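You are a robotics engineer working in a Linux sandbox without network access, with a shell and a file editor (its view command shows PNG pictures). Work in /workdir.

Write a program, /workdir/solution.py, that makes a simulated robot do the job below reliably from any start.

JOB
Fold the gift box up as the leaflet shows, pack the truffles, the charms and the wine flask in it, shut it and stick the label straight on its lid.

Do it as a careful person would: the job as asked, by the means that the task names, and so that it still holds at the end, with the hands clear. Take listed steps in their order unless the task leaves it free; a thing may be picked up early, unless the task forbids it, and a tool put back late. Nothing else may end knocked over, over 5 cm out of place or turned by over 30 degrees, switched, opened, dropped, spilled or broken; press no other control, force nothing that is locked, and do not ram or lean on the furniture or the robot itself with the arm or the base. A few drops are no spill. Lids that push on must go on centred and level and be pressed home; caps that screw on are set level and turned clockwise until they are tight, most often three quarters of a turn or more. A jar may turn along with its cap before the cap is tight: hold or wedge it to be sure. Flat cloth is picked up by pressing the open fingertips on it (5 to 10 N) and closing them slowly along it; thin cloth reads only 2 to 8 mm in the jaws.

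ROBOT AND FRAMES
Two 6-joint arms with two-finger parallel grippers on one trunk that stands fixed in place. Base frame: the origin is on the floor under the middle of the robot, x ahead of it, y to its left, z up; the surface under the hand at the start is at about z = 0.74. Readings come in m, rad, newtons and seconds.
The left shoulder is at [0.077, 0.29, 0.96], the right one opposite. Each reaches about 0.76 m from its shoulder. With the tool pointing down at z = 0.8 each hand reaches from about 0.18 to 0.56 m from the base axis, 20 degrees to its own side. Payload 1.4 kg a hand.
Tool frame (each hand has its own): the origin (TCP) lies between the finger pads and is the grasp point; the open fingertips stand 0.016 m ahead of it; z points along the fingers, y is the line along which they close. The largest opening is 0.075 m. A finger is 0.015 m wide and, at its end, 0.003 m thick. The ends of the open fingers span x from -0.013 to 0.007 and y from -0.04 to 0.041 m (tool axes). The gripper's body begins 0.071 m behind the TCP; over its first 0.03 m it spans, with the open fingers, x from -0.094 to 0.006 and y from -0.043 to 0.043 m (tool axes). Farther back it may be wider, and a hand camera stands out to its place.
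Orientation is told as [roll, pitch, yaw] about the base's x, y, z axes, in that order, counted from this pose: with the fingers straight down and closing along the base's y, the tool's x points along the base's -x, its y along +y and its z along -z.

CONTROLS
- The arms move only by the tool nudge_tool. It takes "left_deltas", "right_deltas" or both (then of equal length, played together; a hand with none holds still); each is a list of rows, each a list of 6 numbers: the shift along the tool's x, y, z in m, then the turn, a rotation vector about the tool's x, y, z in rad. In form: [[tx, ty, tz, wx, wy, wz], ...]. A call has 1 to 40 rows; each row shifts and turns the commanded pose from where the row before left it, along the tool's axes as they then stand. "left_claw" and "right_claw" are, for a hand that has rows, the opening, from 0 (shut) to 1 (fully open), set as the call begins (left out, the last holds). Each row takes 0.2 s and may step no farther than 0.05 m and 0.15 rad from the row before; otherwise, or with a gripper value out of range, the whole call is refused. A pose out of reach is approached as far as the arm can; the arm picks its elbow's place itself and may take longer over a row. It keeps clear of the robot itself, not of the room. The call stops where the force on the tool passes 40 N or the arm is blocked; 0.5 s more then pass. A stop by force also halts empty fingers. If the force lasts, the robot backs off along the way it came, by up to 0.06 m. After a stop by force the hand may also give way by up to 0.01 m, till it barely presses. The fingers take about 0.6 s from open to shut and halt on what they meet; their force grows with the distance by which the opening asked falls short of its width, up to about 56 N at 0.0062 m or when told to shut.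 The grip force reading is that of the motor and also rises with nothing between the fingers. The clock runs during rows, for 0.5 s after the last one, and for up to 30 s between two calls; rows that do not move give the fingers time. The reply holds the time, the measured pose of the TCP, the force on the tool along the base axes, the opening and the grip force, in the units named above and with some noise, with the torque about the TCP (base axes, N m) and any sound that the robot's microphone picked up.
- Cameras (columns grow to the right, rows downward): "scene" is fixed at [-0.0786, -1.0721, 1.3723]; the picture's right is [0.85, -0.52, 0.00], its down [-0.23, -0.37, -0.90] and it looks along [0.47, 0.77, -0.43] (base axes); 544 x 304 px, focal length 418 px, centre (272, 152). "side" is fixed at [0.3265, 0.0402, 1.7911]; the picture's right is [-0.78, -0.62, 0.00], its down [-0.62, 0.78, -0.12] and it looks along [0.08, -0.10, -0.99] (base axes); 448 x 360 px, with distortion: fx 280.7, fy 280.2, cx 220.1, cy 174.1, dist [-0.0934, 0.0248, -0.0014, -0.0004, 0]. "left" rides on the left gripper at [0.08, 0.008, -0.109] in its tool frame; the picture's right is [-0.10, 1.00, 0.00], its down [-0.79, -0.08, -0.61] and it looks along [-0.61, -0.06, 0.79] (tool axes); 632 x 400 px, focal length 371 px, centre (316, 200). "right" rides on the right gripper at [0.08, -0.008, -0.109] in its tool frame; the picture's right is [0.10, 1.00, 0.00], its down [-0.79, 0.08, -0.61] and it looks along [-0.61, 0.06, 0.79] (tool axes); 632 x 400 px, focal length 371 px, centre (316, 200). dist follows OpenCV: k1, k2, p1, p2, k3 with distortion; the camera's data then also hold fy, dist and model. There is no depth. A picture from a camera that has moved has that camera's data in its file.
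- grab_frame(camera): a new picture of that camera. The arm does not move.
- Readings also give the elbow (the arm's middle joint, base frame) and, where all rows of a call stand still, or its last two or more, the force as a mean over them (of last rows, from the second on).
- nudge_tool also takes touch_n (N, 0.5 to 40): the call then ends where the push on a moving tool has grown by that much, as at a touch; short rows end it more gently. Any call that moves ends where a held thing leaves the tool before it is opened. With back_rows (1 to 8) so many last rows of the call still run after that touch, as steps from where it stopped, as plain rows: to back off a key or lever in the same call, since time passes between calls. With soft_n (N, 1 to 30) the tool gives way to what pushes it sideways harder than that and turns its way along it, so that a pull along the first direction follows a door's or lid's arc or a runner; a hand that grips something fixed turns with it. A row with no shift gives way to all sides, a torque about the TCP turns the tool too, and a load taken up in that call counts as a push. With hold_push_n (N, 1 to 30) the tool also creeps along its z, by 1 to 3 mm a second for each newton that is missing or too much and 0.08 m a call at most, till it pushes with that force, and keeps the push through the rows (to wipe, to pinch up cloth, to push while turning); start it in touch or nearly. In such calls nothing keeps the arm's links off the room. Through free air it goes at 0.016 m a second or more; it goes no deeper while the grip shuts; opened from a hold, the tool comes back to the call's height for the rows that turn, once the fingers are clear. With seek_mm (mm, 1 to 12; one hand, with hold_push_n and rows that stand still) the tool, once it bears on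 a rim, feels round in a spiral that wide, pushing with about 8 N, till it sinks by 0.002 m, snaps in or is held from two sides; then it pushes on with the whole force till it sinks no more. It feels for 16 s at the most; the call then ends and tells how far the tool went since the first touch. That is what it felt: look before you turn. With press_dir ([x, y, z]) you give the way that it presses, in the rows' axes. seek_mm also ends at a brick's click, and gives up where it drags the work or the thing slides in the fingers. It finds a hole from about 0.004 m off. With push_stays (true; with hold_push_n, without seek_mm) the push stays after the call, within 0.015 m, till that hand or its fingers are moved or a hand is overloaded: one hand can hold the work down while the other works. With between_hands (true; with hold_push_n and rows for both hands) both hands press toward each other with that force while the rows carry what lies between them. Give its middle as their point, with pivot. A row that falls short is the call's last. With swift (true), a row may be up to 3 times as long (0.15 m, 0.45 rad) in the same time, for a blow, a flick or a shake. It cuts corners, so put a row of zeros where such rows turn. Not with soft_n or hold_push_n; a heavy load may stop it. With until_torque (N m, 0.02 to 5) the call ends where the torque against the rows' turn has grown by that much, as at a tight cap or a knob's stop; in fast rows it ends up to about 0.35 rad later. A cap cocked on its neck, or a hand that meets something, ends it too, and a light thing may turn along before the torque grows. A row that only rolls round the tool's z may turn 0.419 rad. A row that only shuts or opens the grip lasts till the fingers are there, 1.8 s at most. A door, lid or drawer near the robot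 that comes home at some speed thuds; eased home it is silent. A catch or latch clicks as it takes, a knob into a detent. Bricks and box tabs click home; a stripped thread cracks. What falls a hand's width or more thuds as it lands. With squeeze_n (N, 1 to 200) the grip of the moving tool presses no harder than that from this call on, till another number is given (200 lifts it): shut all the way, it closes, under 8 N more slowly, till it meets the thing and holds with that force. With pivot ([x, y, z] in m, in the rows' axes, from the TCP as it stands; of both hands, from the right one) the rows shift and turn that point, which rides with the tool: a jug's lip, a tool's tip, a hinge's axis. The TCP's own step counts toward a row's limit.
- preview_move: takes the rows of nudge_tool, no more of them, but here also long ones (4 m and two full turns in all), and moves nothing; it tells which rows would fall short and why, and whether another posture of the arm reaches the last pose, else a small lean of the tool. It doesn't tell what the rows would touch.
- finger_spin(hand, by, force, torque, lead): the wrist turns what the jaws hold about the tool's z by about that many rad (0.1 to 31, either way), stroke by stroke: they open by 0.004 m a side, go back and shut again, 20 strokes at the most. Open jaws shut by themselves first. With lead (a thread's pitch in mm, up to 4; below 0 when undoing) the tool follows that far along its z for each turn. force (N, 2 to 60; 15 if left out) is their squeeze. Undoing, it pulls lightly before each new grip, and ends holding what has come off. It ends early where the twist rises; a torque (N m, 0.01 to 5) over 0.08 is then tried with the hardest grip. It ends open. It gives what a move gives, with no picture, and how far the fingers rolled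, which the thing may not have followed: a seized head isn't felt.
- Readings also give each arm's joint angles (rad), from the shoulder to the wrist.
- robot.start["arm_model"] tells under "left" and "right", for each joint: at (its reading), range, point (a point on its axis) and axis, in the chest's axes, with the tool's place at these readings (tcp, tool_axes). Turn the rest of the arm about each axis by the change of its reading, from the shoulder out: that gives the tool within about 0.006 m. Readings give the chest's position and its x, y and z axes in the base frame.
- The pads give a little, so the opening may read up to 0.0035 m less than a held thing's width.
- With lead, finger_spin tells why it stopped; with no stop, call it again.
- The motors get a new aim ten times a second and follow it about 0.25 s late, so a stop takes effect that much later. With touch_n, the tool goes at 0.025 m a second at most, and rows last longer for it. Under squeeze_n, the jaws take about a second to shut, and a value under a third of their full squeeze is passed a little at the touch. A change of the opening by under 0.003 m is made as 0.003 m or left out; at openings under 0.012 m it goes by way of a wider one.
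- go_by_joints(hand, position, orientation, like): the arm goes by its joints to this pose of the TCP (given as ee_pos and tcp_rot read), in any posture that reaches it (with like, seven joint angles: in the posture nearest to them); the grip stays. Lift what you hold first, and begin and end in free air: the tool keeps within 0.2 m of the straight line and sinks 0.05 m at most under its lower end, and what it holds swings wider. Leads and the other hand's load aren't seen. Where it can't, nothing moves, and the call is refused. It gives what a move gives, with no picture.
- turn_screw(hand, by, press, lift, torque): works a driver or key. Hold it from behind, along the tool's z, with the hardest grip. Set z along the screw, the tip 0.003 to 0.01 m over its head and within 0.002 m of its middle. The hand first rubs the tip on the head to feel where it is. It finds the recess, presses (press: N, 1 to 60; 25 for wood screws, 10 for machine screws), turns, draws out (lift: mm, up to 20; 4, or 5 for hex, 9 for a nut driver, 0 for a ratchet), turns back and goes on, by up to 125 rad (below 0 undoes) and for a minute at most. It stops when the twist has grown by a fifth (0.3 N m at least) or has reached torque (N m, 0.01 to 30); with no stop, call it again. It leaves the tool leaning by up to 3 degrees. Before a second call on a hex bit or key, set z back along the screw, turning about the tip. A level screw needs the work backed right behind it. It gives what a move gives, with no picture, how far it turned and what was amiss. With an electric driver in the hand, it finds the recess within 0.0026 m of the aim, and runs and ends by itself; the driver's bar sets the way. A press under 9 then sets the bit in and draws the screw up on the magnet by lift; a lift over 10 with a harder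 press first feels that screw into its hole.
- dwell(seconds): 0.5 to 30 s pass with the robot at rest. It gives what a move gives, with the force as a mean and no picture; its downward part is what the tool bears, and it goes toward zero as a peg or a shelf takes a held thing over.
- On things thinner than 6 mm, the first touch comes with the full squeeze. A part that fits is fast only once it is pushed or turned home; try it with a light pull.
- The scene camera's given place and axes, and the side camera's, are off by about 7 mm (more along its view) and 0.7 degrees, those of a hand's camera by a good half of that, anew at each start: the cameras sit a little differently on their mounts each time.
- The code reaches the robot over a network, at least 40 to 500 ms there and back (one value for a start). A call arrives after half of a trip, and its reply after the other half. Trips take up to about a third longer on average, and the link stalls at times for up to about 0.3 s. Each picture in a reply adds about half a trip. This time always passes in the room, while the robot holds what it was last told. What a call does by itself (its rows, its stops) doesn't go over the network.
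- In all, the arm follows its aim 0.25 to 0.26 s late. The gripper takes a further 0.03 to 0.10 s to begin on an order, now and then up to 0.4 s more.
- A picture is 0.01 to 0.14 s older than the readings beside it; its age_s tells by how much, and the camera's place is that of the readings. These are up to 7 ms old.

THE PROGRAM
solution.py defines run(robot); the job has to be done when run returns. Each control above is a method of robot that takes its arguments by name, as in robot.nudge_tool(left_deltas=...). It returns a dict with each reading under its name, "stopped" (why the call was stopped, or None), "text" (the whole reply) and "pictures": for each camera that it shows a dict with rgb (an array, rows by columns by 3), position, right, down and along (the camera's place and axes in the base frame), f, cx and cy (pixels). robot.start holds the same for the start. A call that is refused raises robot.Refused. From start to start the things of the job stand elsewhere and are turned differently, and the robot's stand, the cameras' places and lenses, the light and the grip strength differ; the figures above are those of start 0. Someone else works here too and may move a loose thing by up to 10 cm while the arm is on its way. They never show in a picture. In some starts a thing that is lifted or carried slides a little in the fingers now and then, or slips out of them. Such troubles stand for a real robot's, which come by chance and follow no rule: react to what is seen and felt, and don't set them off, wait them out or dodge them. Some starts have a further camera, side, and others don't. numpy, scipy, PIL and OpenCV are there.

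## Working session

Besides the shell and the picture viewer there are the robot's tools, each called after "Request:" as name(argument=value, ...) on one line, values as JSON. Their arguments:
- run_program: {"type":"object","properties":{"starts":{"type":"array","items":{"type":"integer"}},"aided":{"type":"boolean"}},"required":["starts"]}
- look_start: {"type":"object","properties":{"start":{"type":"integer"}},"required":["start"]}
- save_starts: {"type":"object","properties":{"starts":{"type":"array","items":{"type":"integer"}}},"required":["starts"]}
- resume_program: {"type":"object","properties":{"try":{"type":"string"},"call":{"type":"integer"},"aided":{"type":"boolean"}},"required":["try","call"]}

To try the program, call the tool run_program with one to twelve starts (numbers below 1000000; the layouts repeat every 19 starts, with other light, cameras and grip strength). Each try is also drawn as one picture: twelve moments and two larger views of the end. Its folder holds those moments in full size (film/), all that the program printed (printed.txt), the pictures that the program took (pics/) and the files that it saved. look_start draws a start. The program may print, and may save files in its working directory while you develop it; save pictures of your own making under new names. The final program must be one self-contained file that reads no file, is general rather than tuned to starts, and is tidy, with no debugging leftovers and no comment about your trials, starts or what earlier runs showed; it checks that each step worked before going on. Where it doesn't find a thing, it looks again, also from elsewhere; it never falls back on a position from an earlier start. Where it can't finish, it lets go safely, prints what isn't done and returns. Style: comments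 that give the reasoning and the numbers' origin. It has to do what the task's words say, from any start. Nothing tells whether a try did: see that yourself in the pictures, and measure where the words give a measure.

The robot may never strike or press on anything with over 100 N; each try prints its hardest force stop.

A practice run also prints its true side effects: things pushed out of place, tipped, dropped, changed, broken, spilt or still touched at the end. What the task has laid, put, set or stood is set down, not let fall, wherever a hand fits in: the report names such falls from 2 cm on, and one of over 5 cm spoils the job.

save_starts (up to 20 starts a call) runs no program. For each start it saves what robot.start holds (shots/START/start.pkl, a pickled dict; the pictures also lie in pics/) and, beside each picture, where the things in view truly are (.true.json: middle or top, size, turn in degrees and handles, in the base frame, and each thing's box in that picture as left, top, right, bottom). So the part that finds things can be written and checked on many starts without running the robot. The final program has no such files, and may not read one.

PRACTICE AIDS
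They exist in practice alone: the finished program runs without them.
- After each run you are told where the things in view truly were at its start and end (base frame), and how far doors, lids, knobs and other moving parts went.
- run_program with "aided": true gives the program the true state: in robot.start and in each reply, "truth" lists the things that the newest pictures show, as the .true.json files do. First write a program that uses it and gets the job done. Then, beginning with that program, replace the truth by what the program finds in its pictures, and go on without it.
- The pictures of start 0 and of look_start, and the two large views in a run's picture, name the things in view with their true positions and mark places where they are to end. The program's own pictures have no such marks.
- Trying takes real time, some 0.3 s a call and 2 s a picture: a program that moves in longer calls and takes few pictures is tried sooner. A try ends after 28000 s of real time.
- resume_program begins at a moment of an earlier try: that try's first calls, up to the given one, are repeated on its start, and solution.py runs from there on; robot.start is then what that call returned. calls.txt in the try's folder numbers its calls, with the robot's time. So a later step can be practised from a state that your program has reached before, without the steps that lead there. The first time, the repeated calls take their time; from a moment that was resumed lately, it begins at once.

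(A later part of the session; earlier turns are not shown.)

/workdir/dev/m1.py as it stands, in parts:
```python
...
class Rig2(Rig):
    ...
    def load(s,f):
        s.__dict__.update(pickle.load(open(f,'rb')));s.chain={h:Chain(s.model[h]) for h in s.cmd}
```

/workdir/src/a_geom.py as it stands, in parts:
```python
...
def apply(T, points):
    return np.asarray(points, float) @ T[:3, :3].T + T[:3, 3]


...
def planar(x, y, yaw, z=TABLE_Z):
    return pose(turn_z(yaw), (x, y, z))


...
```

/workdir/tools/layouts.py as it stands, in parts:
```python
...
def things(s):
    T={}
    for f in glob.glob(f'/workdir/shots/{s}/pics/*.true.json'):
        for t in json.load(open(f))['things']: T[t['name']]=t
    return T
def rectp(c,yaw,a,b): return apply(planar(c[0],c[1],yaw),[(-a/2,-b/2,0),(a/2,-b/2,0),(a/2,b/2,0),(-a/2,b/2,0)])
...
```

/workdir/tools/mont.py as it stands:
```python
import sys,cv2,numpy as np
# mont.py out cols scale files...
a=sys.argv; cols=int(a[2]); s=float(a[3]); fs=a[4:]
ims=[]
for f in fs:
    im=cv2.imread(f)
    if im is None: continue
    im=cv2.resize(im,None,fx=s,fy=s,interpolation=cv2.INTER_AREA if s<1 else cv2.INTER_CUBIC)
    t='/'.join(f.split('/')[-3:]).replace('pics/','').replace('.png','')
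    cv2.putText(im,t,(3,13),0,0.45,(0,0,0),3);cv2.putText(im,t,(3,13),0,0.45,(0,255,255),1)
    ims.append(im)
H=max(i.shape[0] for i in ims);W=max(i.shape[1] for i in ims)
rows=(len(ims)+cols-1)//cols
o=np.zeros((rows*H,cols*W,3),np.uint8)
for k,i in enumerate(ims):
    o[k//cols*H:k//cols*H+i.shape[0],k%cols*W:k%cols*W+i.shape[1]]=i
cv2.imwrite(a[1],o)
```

```bash
cd /workdir && cat dev/m1.py tools/fit0.py tools/tips.py tools/chk.py tools/cal4.py; cat tools/layouts.py
```

```text
import json
from scipy.ndimage import map_coordinates
from scipy.optimize import least_squares
np.set_printoptions(precision=1,floatmode='fixed',suppress=True,linewidth=170)
import sys;sys.path.insert(0,'/workdir/tools')
from fit0 import samples,track,redness,camT,boxT
from tips import apex
np.set_printoptions(precision=1,floatmode='fixed',suppress=True,linewidth=170)
BP,BN=samples(json.load(open('/workdir/tools/half.json')))
LOG=open('dbg.txt','w')
def dbg(*a): print(*a,file=LOG,flush=True)
def tr(p): return pose(np.eye(3),p)
SHORT={'front wall':'F','back wall':'B','lid':'L','tuck flap':'T'}
for s_ in('left','right'):
    for n_,k_ in(('front ear','fe'),('back ear','be'),('outer wall','o'),('wall top','t'),('inner wall','i'),('lid wing','w')): SHORT[s_+' '+n_]=s_[0]+k_
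def angles(r):
    o=[]
    for t in r.get('truth') or []:
        n=t['name'][9:]
        if n in SHORT and abs(t['now'])>.9: o.append('%s=%.0f'%(SHORT[n],t['now']))
        if t['name']=='gift box': o.append('box(%.0f %.0f %.0f y%.0f t%.0f)'%(*np.array(t['centre'])*1e3,t['yaw']+90,t['tilt']))
    return ' '.join(sorted(o))
class Rig2(Rig):
    def setup(s):
        s.off={h:np.zeros(6) for h in s.cmd};s.X={};s.model=s.robot.start['arm_model'];s.loc={h:np.zeros(3) for h in s.cmd};s.B=boxT(s.robot.start['truth'])
        park={'left':pose(rot([0,0,0]),[.25,.33,.95]),'right':pose(rot([0,0,0]),[.25,-.33,.95])};s.move(park)
        for h,sg in(('left',1),('right',-1)):
            D=[]
            for k,(p,yaw,pit) in enumerate((([-.03,0,.09],0,-.1),([-.04,sg*.1,.12],-sg*.6,0),([-.07,0,.15],0,0),([-.02,sg*.12,.1],-sg*1.2,0))):
                s.move({h:s.B@pose(Rz(yaw)@Ry(pit)@R0,p)},still=2);pic=s.snap(h);X=inv(s.read(h))@camT(pic)
                if k==0:
                    w=s.last[h+'_width']/2+.00175;r=[]
                    for g in(-1,1):
                        c=(inv(X)@[.006,g*w,.0153,1])[:3];a=apex(pic,c[:2]/c[2]*pic['f']+[316,200]);r.append(X[:3,:3]@np.r_[(a-[316,200])/pic['f'],1])
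                    t=np.linalg.lstsq(np.c_[-r[0],r[1]],[0,2*w,0],rcond=None)[0]
                    s.X[h]=pose(X[:3,:3],np.array([.006,0,.0153])-(r[0]*t[0]+r[1]*t[1])/2)
                D.append((s.q(h),s.read(h),s.B@inv(s.see(h,pic))))
            c=s.chain[h]
            def res(x): return np.r_[np.ravel([np.r_[(E:=inv(T)@c.fk(q+x)@inv(c.fk(q))@Tr)[:3,3]/.001,logm(E[:3,:3])/.008] for q,Tr,T in D]),x/.03]
            s.off[h]=least_squares(res,np.zeros(6)).x;dbg(h,'offs',np.degrees(s.off[h]),res(s.off[h])[:24].reshape(4,6)[:,:3].ravel())
            s.move({h:park[h]})
    def fmask(s,h,pic):
        m=np.zeros((400,632),'u1');w=s.last[h+'_width']/2
        for g in(-1,1):
            P=np.array([[x,g*(w+y),z,1] for x,z,ys in((6,16,2),(-6,16,2),(6,-20,17),(6,-54,30),(-37,-21,17),(-92,-46,30)) for y in(0,ys/1e3) for x,z in((x/1e3,z/1e3),)])@inv(s.X[h]).T
            cv2.fillConvexPoly(m,cv2.convexHull((P[:,:2]/P[:,2:3]*pic['f']+[316,200]).astype('i4')),1)
        m[315:]=1;return cv2.dilate(m,np.ones((11,11)))
    def see(s,h,pic):
        M,e,ok=track(pic,inv(s.true(h)@s.X[h])@s.B,BP,BN,s.fmask(h,pic));dbg('  see',ok.sum(),'%.2f'%np.median(abs(e[ok])))
        return s.X[h]@M
    def true(s,h):
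        c=s.chain[h];q=s.q(h);return tr(s.loc[h])@c.fk(q+s.off[h])@inv(c.fk(q))@s.read(h)
    def tocmd(s,h,G):
        c=s.chain[h];q,e=c.ik(tr(-s.loc[h])@G,s.q(h)+s.off[h])
        if e>1e-3: dbg('UNREACH',h,'%.3f'%e,np.degrees(q))
        return c.fk(q-s.off[h])
    def tip(s,h,pt=(0,0,.016)): return (inv(s.B)@s.true(h)@np.r_[pt,1])[:3]*1e3
    def go(s,tag='',pt=(0,0,.016),**k):
        """hand=(R, tip position in mm), box frame"""
        G={h:s.tocmd(h,s.B@pose(k[h][0],np.array(k.pop(h)[1])/1e3)@tr(-np.array(pt))) for h in('left','right') if h in k}
        r=s.move(G,**k)
        dbg(tag,*[f"{h[0]} {s.tip(h,pt)} F{np.array(r[h+'_force'])}" for h in G],angles(r));return r
    def save(s,name='state'): pickle.dump({k:v for k,v in s.__dict__.items() if k not in('robot','log','chain')},open(name+'.pkl','wb'));dbg('SAVED',name,'at call',s.robot._n)
    def load(s,f):
        s.__dict__.update(pickle.load(open(f,'rb')));s.chain={h:Chain(s.model[h]) for h in s.cmd}
from rect import *
from scipy.ndimage import map_coordinates
def redness(rgb):
    f=cv2.GaussianBlur(rgb.astype('f4'),(0,0),.7);return (f[...,0]+f[...,2]-2*f[...,1])/(f.sum(2)+30)
def samples(half,step=.004,z=.0008):
    half=np.array(half)/1000;poly=np.vstack([half,(half*[1,-1])[::-1]])
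    P=[];N=[]
    for a,b in zip(poly,np.roll(poly,-1,0)):
        L=np.linalg.norm(b-a)
        if L<.006: continue
        t=(b-a)/L
        for u in np.linspace(.002,L-.002,max(1,int(L/step))): P.append(np.r_[a+t*u,z]);N.append([-t[1],t[0],0])
    return np.array(P),np.array(N)
def proj(p,C): return C[:,:2]/np.maximum(C[:,2:],1e-3)*p['f']+[p['cx']-.5,p['cy']-.5]
def track(p,M,P,N,mask,ranges=(30,20,12,8,5,3,3)):
    red=redness(p['rgb'])
    for r in ranges:
        C=P@M[:3,:3].T+M[:3,3];uv=proj(p,C)
        t=proj(p,C+1e-3*np.cross([0,0,1],N)@M[:3,:3].T)-uv;n=np.c_[t[:,1],-t[:,0]];n/=np.linalg.norm(n,axis=1)[:,None]
        n*=np.sign(((proj(p,C+1e-3*N@M[:3,:3].T)-uv)*n).sum(1))[:,None]
        s=np.arange(-r-2,r+2.1,.5);S=uv[:,None]+s[None,:,None]*n[:,None]
        v=map_coordinates(red,[S[...,1],S[...,0]],order=1,cval=np.nan);m=map_coordinates(mask,[S[...,1],S[...,0]],order=0,cval=1)
        v[m>0]=np.nan
        g=np.nan_to_num(v[:,:-4]-v[:,4:]);k=g[:,1:-1].argmax(1)+1;i=np.arange(len(k))
        a,b,c=g[i,k-1],g[i,k],g[i,k+1];d=s[2:-2][k]+.5*np.clip(.5*(a-c)/np.minimum(a-2*b+c,-1e-6),-1,1)
        ok=(b>.04)&(C[:,2]>.03)
        tgt=uv+d[:,None]*n
        for it in range(4):
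            C=P@M[:3,:3].T+M[:3,3];e=((tgt-proj(p,C))*n).sum(1)
            gC=np.c_[n*p['f']/C[:,2:],-(n*C[:,:2]).sum(1)*p['f']/C[:,2]**2]
            Jm=np.c_[gC,np.cross(C,gC)];w=ok/(1+(e/(r/4))**2)
            x=np.linalg.solve(Jm.T@(Jm*w[:,None])+np.diag([1e3]*3+[1e2]*3),Jm.T@(w*e))
            M=pose(expm(x[3:]),x[:3])@M
    return M,e,ok
def fmask(log,cam):
    a=np.array([redness(l['pic']['rgb']) for l in log if l['cam']==cam]);b=np.array([l['pic']['rgb'][...,0] for l in log if l['cam']==cam])
    m=((np.percentile(b,80,axis=0)<125)).astype('u1');m[335:]=1
    return cv2.dilate(cv2.morphologyEx(m,cv2.MORPH_CLOSE,np.ones((25,25))),np.ones((9,9)))
from rect import *
np.set_printoptions(precision=2,suppress=True,linewidth=170)
def apex(p,guess):
    x0,y0=int(guess[0])-30,int(guess[1])-30
    w=p['rgb'][y0:y0+70,x0:x0+60,0].astype('f4');w=cv2.resize(cv2.GaussianBlur(w,(0,0),.6),None,fx=4,fy=4,interpolation=cv2.INTER_CUBIC)
    dark=np.percentile(w[-40:],12);bg=np.median(w[:40])
    if bg<dark*1.6+10: return None
    m=(w<(dark+bg)/2).astype('u1');n,lab,st,_=cv2.connectedComponentsWithStats(cv2.morphologyEx(m,cv2.MORPH_OPEN,np.ones((7,7))))
    k=np.bincount(lab[-8:].ravel(),minlength=n)[1:].argmax()+1;ys,xs=np.nonzero(lab==k);top=ys.min()
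    if top<4: return None
    return np.array([x0+(xs[(ys>top+4)&(ys<top+12)].mean()+.5)/4,y0+top/4])
if __name__=='__main__':
  ims=[]
  for h in('left','right'):
    A=[]
    for s in range(19):
        d=pickle.load(open(f'shots/{s}/start.pkl','rb'));p=d['pictures'][h]
        X=inv(pose(rot(d[h+'_tcp_rot']),d[h+'_ee_pos']))@camT(p);r=[]
        for sg in(-1,1):
            c=(inv(X)@[.005,sg*.0385,.016,1])[:3];g=c[:2]/c[2]*p['f']+[316,200];a=apex(p,g)
            if a is not None: r.append(np.r_[(a-[316,200])/p['f'],1])
            if s<10:
                im=cv2.resize(p['rgb'][int(g[1])-20:int(g[1])+20,int(g[0])-20:int(g[0])+20],None,fx=4,fy=4,interpolation=cv2.INTER_CUBIC)
                if a is not None: cv2.circle(im,tuple(((a-g.astype(int)+20)*4).astype(int)),2,(0,255,0),-1)
                ims.append(im)
        if len(r)==2:
            ra,rb=[X[:3,:3]@v for v in r];t=np.linalg.lstsq(np.c_[-ra,rb],[0,.077,0],rcond=None)[0]
            mid=X[:3,3]+(ra*t[0]+rb*t[1])/2;A.append(mid*1e3)
    A=np.array(A);print(h,X[:3,3]*1e3,X[:3,:3].round(4).tolist(),len(A),np.median(A,0),A.std(0));print(A.T)
  cv2.imwrite('v/a.png',np.vstack([np.hstack(ims[i:i+10]) for i in range(0,40,10)])[...,::-1])
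import sys,pickle;sys.path.insert(0,'/workdir/src')
from a_geom import *
from scipy.spatial import ConvexHull,cKDTree
np.set_printoptions(precision=1,floatmode='fixed',suppress=True,linewidth=170)
_m=pickle.load(open('/workdir/v/state7.pkl','rb'))['model'];CH={s:Chain(_m[NAME[s]],pose(None,(0,0,960))) for s in(1,-1)}
def hullpts(V,step=4):
    V=np.array(V,float);H=ConvexHull(V);o=[]
    for t in V[H.simplices]:
        n=int(max(np.linalg.norm(t-np.roll(t,1,0),axis=1))/step)+1
        o+=[t[0]+(t[1]-t[0])*i/n+(t[2]-t[0])*j/n for i in range(n+1) for j in range(n+1-i)]
    o=np.array(o);return o[np.unique((o/step*1.5).round(),axis=0,return_index=True)[1]]
def boxp(x,y,z): return [(a,b,c) for a in x for b in y for c in z]
SEC=[(16,-6,3),(0,-19,6),(-10,-28,11),(-21,-37,17),(-41,-63,25),(-54,-92,25)]
FING=np.vstack([hullpts([(x,y,z) for z,xs,t in SEC[i:i+2] for x in(xs,5.5) for y in(0,t if x>0 or z>-5 else t*.6)],2.5) for i in range(5)])
BODY=np.vstack([hullpts(boxp((-92,6),(-50,50),(-55,-80)),5),hullpts(boxp((-94,6),(-43,43),(-71,-101)),5),
  hullpts([(-44+30*cosd(a),30*sind(a),z) for a in range(0,360,30) for z in(-80,-200)],6),hullpts(boxp((64,96),(-24,24),(-93,-127)),5),hullpts(boxp((0,70),(-15,15),(-105,-125)),6)])
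def handpts(w): return np.vstack([FING+[0,w/2,0],(FING+[0,w/2,0])*[1,-1,1],BODY])
def armpts(s,T,B):
    q,e=CH[s].inverse(B@T,CH[s].at);P=apply(inv(B),CH[s].forward(q)[2]);return q,e,np.vstack([np.linspace(P[2],P[3],14),np.linspace(P[3],apply(T,(-44,0,-170)),5)])
def bulge(s,T,B,q):
    _,J,P=CH[s].forward(q);u=J[3:,4];c=apply(B@T,(-44,0,-186));u=u*np.sign(u@(P[4]-c)) if np.linalg.norm(P[4]-c)>25 else u;a=J[3:,3];b=np.cross(u,a)
    return apply(inv(B),[c+u*l+31*(a*cosd(t)+b*sind(t)) for l in range(0,80,13) for t in range(0,360,20)])
_t=np.linspace(0,1,8)[:,None];_G=np.arange(56)//8;_X=[60,0,-18,10,33,63,7,56,-104,-42,-42,-52,92,-126,45,42,35,34,20,69,9]
def ctl(s,T):
    """spheres of the controller's self-collision model, T in base frame"""
    x=_X;q,e=CH[s].inverse(T,CH[s].at);_,J,P=CH[s].forward(q);A=J[3:].T;c=apply(T,(-44,0,-170));u=P[4]-apply(T,(-44,0,-166));u/=np.linalg.norm(u);f=P[3]-P[2];f/=np.linalg.norm(f);n=np.cross(f,A[3]);n*=np.sign(n[2])
    S=[(P[2]+n*x[0],P[3]+n*x[1]-f*x[2]),(P[3]-A[3]*x[3],P[3]+A[3]*x[3]),(P[3]+u*x[4],c+u*x[5]),(c-u*x[6],c+u*x[7]),(c,apply(T,(-44,0,x[8]))),(apply(T,(x[9],0,x[11])),apply(T,(x[10],0,x[11]))),(apply(T,(x[12],0,x[13])),)*2]
    return np.vstack([a+(b-a)*_t for a,b in S]),np.repeat(x[14:21],8),e,np.degrees(np.minimum(q-CH[s].range[:,0],CH[s].range[:,1]-q))
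def ctld(a,b): return (np.linalg.norm(a[0][:,None]-b[0],axis=2)-a[1][:,None]-b[1]+np.where((_G[:,None]>=5)&(_G>=5),1e3,0)).min()
def shelf(W): return np.hypot(np.maximum(W[:,0]-120,0),np.maximum(W[:,2]-870,0)).min()-48
def pdist(name,T,P):
    L=apply(inv(T),P);O=np.array(PANELS[name][3],float);A=O[None];D=np.roll(O,-1,0)[None]-A;R=L[:,None,:2]-A
    t=np.clip((R*D).sum(2)/(D*D).sum(2),0,1);d=np.linalg.norm(R-t[...,None]*D,axis=2).min(1)
    c=D[...,0]*R[...,1]-D[...,1]*R[...,0];ins=(c>=0).all(1)|(c<=0).all(1)
    return np.hypot(np.where(ins,0,d),L[:,2]-1)
_pp=panel_poses
def panel_poses(a): return {k:a.get('root',np.eye(4))@v for k,v in _pp(a).items()}
def flipT(th):
    R=expm([0,np.radians(th),0]);p=np.array([56.5,0,1]);return pose(R,p-R@p)
def nm(n): return n if isinstance(n,str) else n[0].replace(' ear','E')+'LR'[n[1]<0]
def tool(R,p,pt=TIP): return pose(R,p)@pose(None,-np.array(pt,float))
def check(ang,hands,B=None,lim=12,skip=18):
    """hands={s:(T,width)}; prints near things. points within `skip` of the tip plane are reported separately"""
    B=planar(340,0,0) if B is None else B;PP=panel_poses(ang);o=[];C={}
    for s,(T,w) in hands.items():
        H=handpts(w);P=apply(T,H);far=H[:,2]<16-skip;q,e,A=armpts(s,T,B);r=[];U=bulge(s,T,B,q);H=np.vstack([H,apply(inv(T),U)]);P=np.vstack([P,U]);far=H[:,2]<16-skip;C[s]=(P,A)
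        mg=np.degrees(np.minimum(q-CH[s].range[:,0],CH[s].range[:,1]-q))
        if e>1 or mg.min()<6: r.append('REACH e%.0f j%d:%.0f'%(e,mg.argmin()+1,mg.min()))
        if P[far,2].min()<lim-4: r.append('table:%.0f'%P[far,2].min())
        sh=shelf(apply(B,P))
        if sh<10: r.append('shelf:%.0f'%sh)
        for n in PANELS:
            d=pdist(n,PP[n],P);da=pdist(n,PP[n],A).min()-38;k=np.where(far,d,99).argmin()
            if d[k]<lim: r.append('%s:%.0f@%d,%d,%d'%(nm(n),d[k],*H[k]))
            elif d.min()<lim/2: r.append('(%s:%.0f)'%(nm(n),d.min()))
            if da<lim: r.append('%s:arm%.0f'%(nm(n),da))
        o.append('LR'[s<0]+' '+' '.join(r))
    if len(C)==2:
        d=cKDTree(C[1][0]).query(C[-1][0])[0].min();d=min(d,cKDTree(C[1][1]).query(C[-1][1])[0].min()-76,*[cKDTree(C[s][0]).query(C[-s][1])[0].min()-38 for s in C]);o.append('hands:%.0f ctl:%.0f'%(d,ctld(*[ctl(s,B@hands[s][0]) for s in C])))
    return ' | '.join(o)
def draw(scenes,out='/workdir/v/a.png',views=((0,0),(90,0),(0,90)),sc=.62,cols=None):
    rows=[]
    for ang,hands in scenes:
        ims=[];PP=panel_poses(ang)
        for az,el in views:
            V=np.array([[sind(az),-cosd(az),0],[-cosd(az)*sind(el),-sind(az)*sind(el),-cosd(el)]]);im=np.full((250,330,3),255,'u1');c=np.array([165,125+95*cosd(el)])
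            f=lambda P:(np.asarray(P)@V.T*sc+c).astype('i4')
            for s,(T,w) in hands.items():
                for u in f(apply(T,handpts(w))[::2]):
                    if 0<=u[0]<330 and 0<=u[1]<250: im[u[1],u[0]]=(200,80,0) if s>0 else(0,150,0)
            for n in PANELS: cv2.polylines(im,[f(apply(PP[n],[(*p,1) for p in PANELS[n][3]]))],True,(0,0,220),1,cv2.LINE_AA)
            ims.append(im)
        rows.append(np.hstack(ims))
    cv2.imwrite(out,np.vstack(rows))
from cal2 import *
np.set_printoptions(precision=1,suppress=True,linewidth=190,floatmode='fixed')
TA=[];DQ=[]
for s,h,c,O in S:
    X=L[s]['X'][h];A=[o for o in L[s]['O'] if o['h']==h and o['tag']!='free']
    for o in O+A:
        Tr=pose(rot(o['last'][h+'_tcp_rot']),o['last'][h+'_ee_pos'])
        qc=c.ik(o['cmd'],o['q'])[0];qr=c.ik(Tr,o['q'])[0];Jm=c.fk(qr,True)[1]
        o['tau']=Jm.T@np.r_[o['last'][h+'_force'],o['last'][h+'_moment']];o['d']=qr-qc;TA.append(o['tau']);DQ.append(o['d']);o['Tr']=Tr
    if (s,h) not in((7,'left'),(7,'right'),(2,'left')): continue
    print(s,h);b=None
    for o in A:
        Bi=inv(o['B']);tp=np.array([0,0,.016,1]);v=np.r_[(Bi@o['cmd']@tp)[:3],(Bi@o['Tr']@tp)[:3],(inv(o['M'])@inv(X)@tp)[:3]]*1e3
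        if b is None: b=v-np.tile([0,0,10],3)
        print(o['tag'],'cmd',(v-b)[:3],'read',(v-b)[3:6],'true',(v-b)[6:],'F',Bi[:3,:3]@o['last'][h+'_force'],'tau',o['tau'],'dq',o['d']*1e3)
TA=np.array(TA);DQ=np.array(DQ)
for j in range(6):
    k=np.polyfit(DQ[:,j],TA[:,j],1);print(j,k,'res %.2f sd %.2f'%((TA[:,j]-np.polyval(k,DQ[:,j])).std(),TA[:,j].std()))
import sys,json,glob;sys.path.insert(0,'/workdir/tools')
from chk import *
def things(s):
    T={}
    for f in glob.glob(f'/workdir/shots/{s}/pics/*.true.json'):
        for t in json.load(open(f))['things']: T[t['name']]=t
    return T
def rectp(c,yaw,a,b): return apply(planar(c[0],c[1],yaw),[(-a/2,-b/2,0),(a/2,-b/2,0),(a/2,b/2,0),(-a/2,b/2,0)])
if __name__=='__main__':
  ims=[]
  for s in range(19):
    T=things(s);d=pickle.load(open(f'/workdir/shots/{s}/start.pkl','rb'));p=d['pictures']['scene'];sc=.3
    X,Y=np.meshgrid(np.arange(800,80,-1/sc),np.arange(520,-560,-1/sc),indexing='ij');C=(np.stack([X,Y,X*0+740],-1)-1e3*np.array(p['position']))@np.array([p['right'],p['down'],p['along']]).T
    im=cv2.remap(p['rgb'][...,::-1].copy(),(C[...,0]/C[...,2]*p['f']+p['cx']-.5).astype('f4'),(C[...,1]/C[...,2]*p['f']+p['cy']-.5).astype('f4'),cv2.INTER_LINEAR)
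    f=lambda P:np.c_[(520-P[:,1])*sc,(800-P[:,0])*sc].astype('i4')
    b=T['gift box'];B=planar(b['centre'][0]*1e3,b['centre'][1]*1e3,b['yaw']+90)
    t=T.get('gift tray',T['truffles']);cv2.polylines(im,[f(rectp(np.array(t['centre'])*1e3,T['truffles']['yaw'],150,270))],True,(255,255,0),1)
    l=T['label'];c=np.array(l['centre'][:2])*1e3+43*np.array([cosd(l['yaw']+90),sind(l['yaw']+90)]);cv2.polylines(im,[f(rectp(c,l['yaw'],120,118))],True,(0,255,0),1)
    for n in PANELS: cv2.polylines(im,[f(apply(planar(320,-40,0),[(*q,0) for q in PANELS[n][3]]))],True,(0,255,255),1)
    cv2.putText(im,'%d y%.0f'%(s,b['yaw']+90),(3,14),0,.5,(255,255,255),2);ims.append(im)
  ims.append(ims[0]*0);cv2.imwrite('/workdir/v/a.png',np.vstack([np.hstack(ims[i:i+4]) for i in range(0,20,4)]))
```

```bash
cd /workdir && ls shots/0 shots/0/pics; python3 - <<'E'
import pickle,numpy as np
for k in range(19):
    s=pickle.load(open(f'shots/{k}/start.pkl','rb'))
    P=s['pictures']
    print(k,{c:(P[c]['rgb'].shape[:2],round(P[c]['f']),np.round(P[c]['position'],2).tolist() if c in('scene','side') else '', 'D' if 'dist' in P[c] else '') for c in P})
print(s.keys());print(P['scene'].keys())
E
python3 tools/mont.py v/m.png 4 0.75 $(for k in 0 1 2 3 4 5 6 7 8 9 10 11 12 13 14 15 16 17 18; do echo shots/$k/pics/*scene.png; done)
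```

```text
shots/0:
pics
start.pkl

shots/0/pics:
000_left.json
000_left.png
000_left.true.json
000_right.json
000_right.png
000_right.true.json
000_scene.json
000_scene.png
000_scene.true.json
000_side.json
000_side.png
000_side.true.json
0 {'scene': ((304, 544), 418, [-0.08, -1.07, 1.37], ''), 'right': ((400, 632), 371, '', ''), 'left': ((400, 632), 371, '', ''), 'side': ((360, 448), 281, [0.33, 0.04, 1.79], 'D')}
1 {'scene': ((304, 544), 418, [0.28, -1.03, 1.06], ''), 'right': ((400, 632), 371, '', ''), 'left': ((400, 632), 371, '', ''), 'side': ((360, 448), 330, [0.22, -0.06, 1.88], 'D')}
2 {'scene': ((304, 544), 418, [-0.14, -1.46, 1.37], ''), 'right': ((400, 632), 371, '', ''), 'left': ((400, 632), 371, '', ''), 'side': ((360, 448), 324, [0.22, -0.25, 1.76], 'D')}
3 {'scene': ((304, 544), 418, [-0.08, -0.89, 1.3], ''), 'right': ((400, 632), 371, '', ''), 'left': ((400, 632), 371, '', ''), 'side': ((360, 448), 338, [0.7, 0.04, 1.86], 'D')}
4 {'scene': ((304, 544), 388, [0.03, -0.92, 1.29], ''), 'right': ((400, 632), 371, '', ''), 'left': ((400, 632), 371, '', ''), 'side': ((360, 448), 289, [0.25, 0.04, 1.81], 'D')}
5 {'scene': ((304, 544), 418, [-0.06, -0.97, 1.12], ''), 'right': ((400, 632), 371, '', ''), 'left': ((400, 632), 371, '', ''), 'side': ((360, 448), 449, [0.04, -0.22, 2.21], 'D')}
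6 {'scene': ((304, 544), 418, [0.07, -0.85, 1.1], ''), 'right': ((400, 632), 371, '', ''), 'left': ((400, 632), 371, '', ''), 'side': ((360, 448), 415, [0.15, 0.26, 2.12], 'D')}
7 {'scene': ((304, 544), 418, [0.24, -0.94, 1.12], ''), 'right': ((400, 632), 371, '', ''), 'left': ((400, 632), 371, '', ''), 'side': ((360, 448), 325, [0.06, -0.02, 1.84], 'D')}
8 {'scene': ((304, 544), 418, [0.19, -0.89, 1.08], ''), 'right': ((400, 632), 371, '', ''), 'left': ((400, 632), 371, '', ''), 'side': ((360, 448), 400, [0.25, 0.39, 2.07], 'D')}
9 {'scene': ((304, 544), 418, [0.08, -0.9, 1.19], ''), 'right': ((400, 632), 371, '', ''), 'left': ((400, 632), 371, '', ''), 'side': ((360, 448), 378, [0.28, -0.13, 1.83], 'D')}
10 {'scene': ((304, 544), 418, [0.85, -0.77, 1.25], ''), 'right': ((400, 632), 371, '', ''), 'left': ((400, 632), 371, '', ''), 'side': ((360, 448), 311, [0.22, 0.01, 1.83], 'D')}
11 {'scene': ((304, 544), 418, [0.36, -0.89, 1.09], ''), 'right': ((400, 632), 371, '', ''), 'left': ((400, 632), 371, '', ''), 'side': ((360, 448), 373, [0.16, -0.12, 1.77], 'D')}
12 {'scene': ((304, 544), 418, [0.56, -0.91, 1.12], ''), 'right': ((400, 632), 371, '', ''), 'left': ((400, 632), 371, '', ''), 'side': ((360, 448), 260, [0.26, 0.13, 1.84], 'D')}
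13 {'scene': ((304, 544), 418, [0.03, -0.89, 1.05], ''), 'right': ((400, 632), 371, '', ''), 'left': ((400, 632), 371, '', ''), 'side': ((360, 448), 335, [0.29, -0.06, 1.84], 'D')}
14 {'scene': ((304, 544), 418, [0.61, -0.87, 1.08], ''), 'right': ((400, 632), 371, '', ''), 'left': ((400, 632), 371, '', ''), 'side': ((360, 448), 329, [0.15, 0.28, 1.8], 'D')}
15 {'scene': ((304, 544), 418, [0.23, -0.97, 1.18], ''), 'right': ((400, 632), 371, '', ''), 'left': ((400, 632), 371, '', ''), 'side': ((360, 448), 328, [0.32, 0.16, 1.82], 'D')}
16 {'scene': ((304, 544), 418, [0.8, -0.79, 1.13], ''), 'right': ((400, 632), 371, '', ''), 'left': ((400, 632), 371, '', ''), 'side': ((360, 448), 357, [0.2, 0.14, 1.85], 'D')}
17 {'scene': ((304, 544), 418, [0.05, -0.9, 1.22], ''), 'right': ((400, 632), 371, '', ''), 'left': ((400, 632), 371, '', ''), 'side': ((360, 448), 261, [0.39, 0.13, 1.8], 'D')}
18 {'scene': ((304, 544), 418, [0.38, -0.99, 1.12], ''), 'right': ((400, 632), 371, '', ''), 'left': ((400, 632), 371, '', ''), 'side': ((360, 448), 348, [0.12, 0.33, 1.85], 'D')}
dict_keys(['stopped', 'text', 'time_s', 'left_ee_pos', 'left_tcp_rot', 'left_force', 'left_moment', 'left_width', 'left_grip_force', 'left_joint angles', 'left_elbow', 'right_ee_pos', 'right_tcp_rot', 'right_force', 'right_moment', 'right_width', 'right_grip_force', 'right_joint angles', 'right_elbow', 'chest position', 'chest axes', 'pictures', 'arm_model'])
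dict_keys(['position', 'right', 'down', 'along', 'f', 'cx', 'cy', 'age_s', 'rgb'])
```

View /workdir/v/m.png

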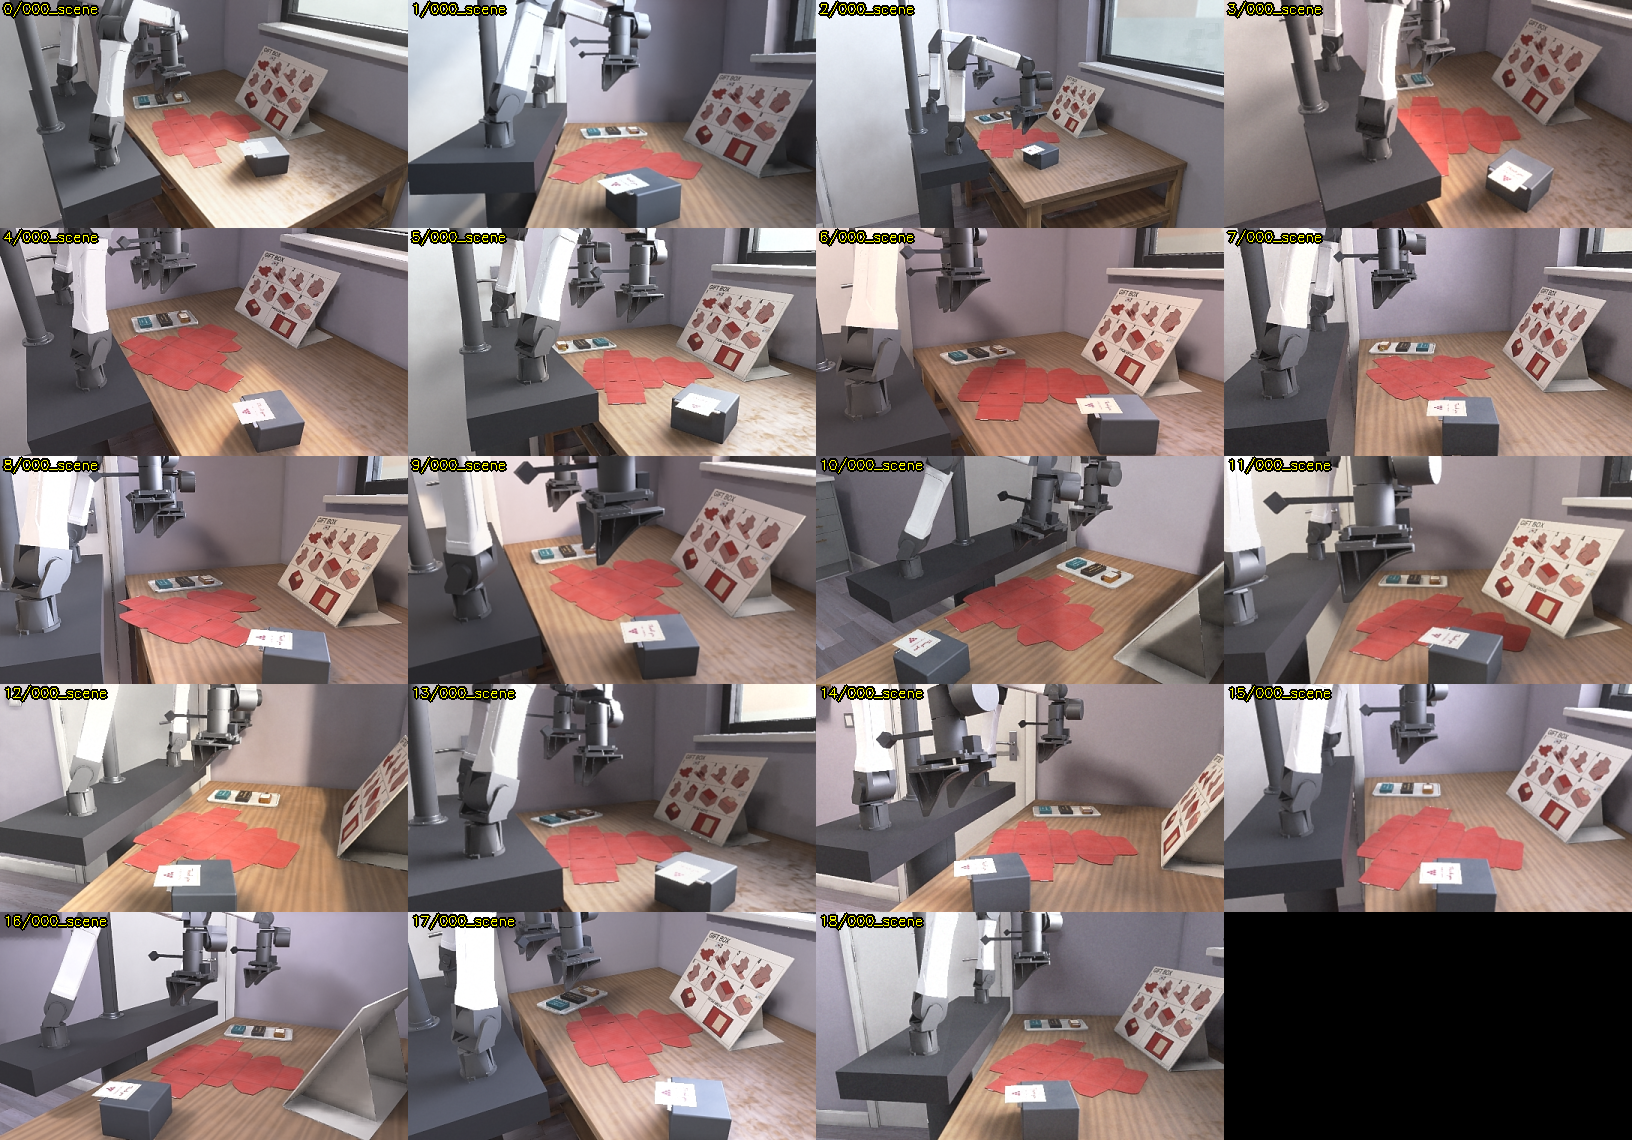

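```bash
cd /workdir && python3 - <<'E'
import sys;sys.path.insert(0,'tools')
from layouts import *
print({k for s in range(19) for k in things(s)if not k.startswith('gift box ')})
for s in range(19):
    T=things(s);f=lambda n,d=0:'%4.0f %4.0f %3.0f'%(T[n]['centre'][0]*1e3,T[n]['centre'][1]*1e3,(T[n]['yaw']+d+90)%180-90) if n in T else ' '*13
    l=T['label'];F=planar(l['centre'][0]*1e3,l['centre'][1]*1e3,l['yaw']+90);fe=apply(F,[(x,y,0) for x in(-40,103) for y in(-60,60)])
    tr=rectp(np.array(T['truffles']['centre'])*1e3,T['truffles']['yaw'],150,270)
    print('%2d'%s,'box',f('gift box',90),'| tru',f('truffles',90),'| lab',f('label',90),'| ymin tray %4.0f@%3.0f ymax feeder %4.0f@%3.0f gap %3.0f'%(tr[:,1].min(),tr[tr[:,1].argmin(),0],fe[:,1].max(),fe[fe[:,1].argmax(),0],tr[:,1].min()-fe[:,1].max()),'fl x %3.0f'%(T['wine flask']['centre'][0]*1e3))
print(things(0)['truffles'])
E
ls runs/056_start7/pics/*.png runs/064_start7/pics/*.png runs/061_start7/pics/*.png | tr '\n' ' '; nproc; free -g
```

```text
{'label feeder', 'gift box', 'truffles', 'label', 'door lever', 'charms', 'gift tray', 'wine flask'}
 0 box  431  -88 -12 | tru  476  268 -15 | lab  502 -408 -20 | ymin tray  161@587 ymax feeder -338@485 gap 499 fl x 558
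 1 box  324  -36 -31 | tru  369  286   9 | lab  338 -446  26 | ymin tray  191@247 ymax feeder -347@404 gap 538 fl x 453
 2 box  384   37 -20 | tru  471  390   8 | lab  399 -316  16 | ymin tray  297@348 ymax feeder -230@481 gap 527 fl x 555
 3 box  290  -83 -23 | tru  336  305  -8 | lab  331 -458  19 | ymin tray  212@459 ymax feeder -368@409 gap 580 fl x 252
 4 box  351 -128  25 | tru  426  174  -8 | lab  375 -527 -15 | ymin tray   81@549 ymax feeder -459@352 gap 540 fl x 510
 5 box  393  -76 -23 | tru  376  262  -4 | lab  369 -493  28 | ymin tray  178@505 ymax feeder -392@432 gap 569 fl x 292
 6 box  442  -18 -30 | tru  465  302   5 | lab  477 -393 -28 | ymin tray  216@337 ymax feeder -321@470 gap 537 fl x 550
 7 box  383   24  20 | tru  388  352 -16 | lab  395 -358 -15 | ymin tray  243@497 ymax feeder -290@372 gap 532 fl x 307
 8 box  369  -37  31 | tru  466  289   4 | lab  464 -389 -34 | ymin tray  205@337 ymax feeder -317@464 gap 522 fl x 551
 9 box  432 -109  19 | tru  419  245  -4 | lab  365 -444 -19 | ymin tray  161@548 ymax feeder -374@347 gap 535 fl x 504
10 box  268  -57 -11 | tru  369  296  -8 | lab  305 -456   5 | ymin tray  203@492 ymax feeder -387@402 gap 590 fl x 453
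11 box  414  -35 -32 | tru  423  360  -8 | lab  447 -317 -31 | ymin tray  267@546 ymax feeder -245@444 gap 512 fl x 507
12 box  280  -95 -15 | tru  367  269   0 | lab  372 -445  17 | ymin tray  194@232 ymax feeder -358@453 gap 552 fl x 452
13 box  362  -50 -18 | tru  423  322  17 | lab  386 -453  19 | ymin tray  211@316 ymax feeder -363@464 gap 574 fl x 505
14 box  362    0  16 | tru  394  405  18 | lab  341 -348  30 | ymin tray  292@289 ymax feeder -245@400 gap 536 fl x 475
15 box  344 -159 -29 | tru  374  256 -11 | lab  351 -450 -13 | ymin tray  157@492 ymax feeder -383@326 gap 539 fl x 458
16 box  325   32   4 | tru  368  409  14 | lab  327 -348  15 | ymin tray  304@255 ymax feeder -263@411 gap 567 fl x 450
17 box  463 -119  -9 | tru  468  218  23 | lab  402 -514 -37 | ymin tray   96@373 ymax feeder -442@406 gap 538 fl x 547
18 box  342  -58 -25 | tru  371  358   7 | lab  316 -410   8 | ymin tray  267@246 ymax feeder -336@410 gap 603 fl x 455
{'name': 'truffles', 'centre': [0.476, 0.268, 0.753], 'size': [0.105, 0.05, 0.017], 'yaw': -105.0, 'tilt': 0, 'foot_top_z': [0.745, 0.762], 'box': [390, 161, 505, 218]}
runs/056_start7/pics/162_scene.png runs/056_start7/pics/172_scene.png runs/056_start7/pics/174_scene.png runs/056_start7/pics/186_scene.png runs/056_start7/pics/198_scene.png runs/056_start7/pics/217_scene.png runs/061_start7/pics/242_scene.png runs/061_start7/pics/248_scene.png runs/061_start7/pics/250_left.png runs/061_start7/pics/260_left.png runs/061_start7/pics/269_left.png runs/061_start7/pics/280_scene.png runs/061_start7/pics/290_scene.png runs/061_start7/pics/306_scene.png runs/061_start7/pics/316_scene.png runs/064_start7/pics/241_scene.png runs/064_start7/pics/271_scene.png runs/064_start7/pics/276_scene.png runs/064_start7/pics/292_scene.png runs/064_start7/pics/312_scene.png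 2
               total        used        free      shared  buff/cache   available
Mem:               3           0           3           0           0           3
Swap:              0           0           0
```

```bash
cd /workdir && python3 tools/mont.py v/m.png 3 0.85 shots/{0,3,6}/pics/000_left.png shots/{0,3,6}/pics/000_right.png $(ls runs/061_start7/pics/*left.png | head -3); python3 tools/layouts.py
```

```text
(no output)
```

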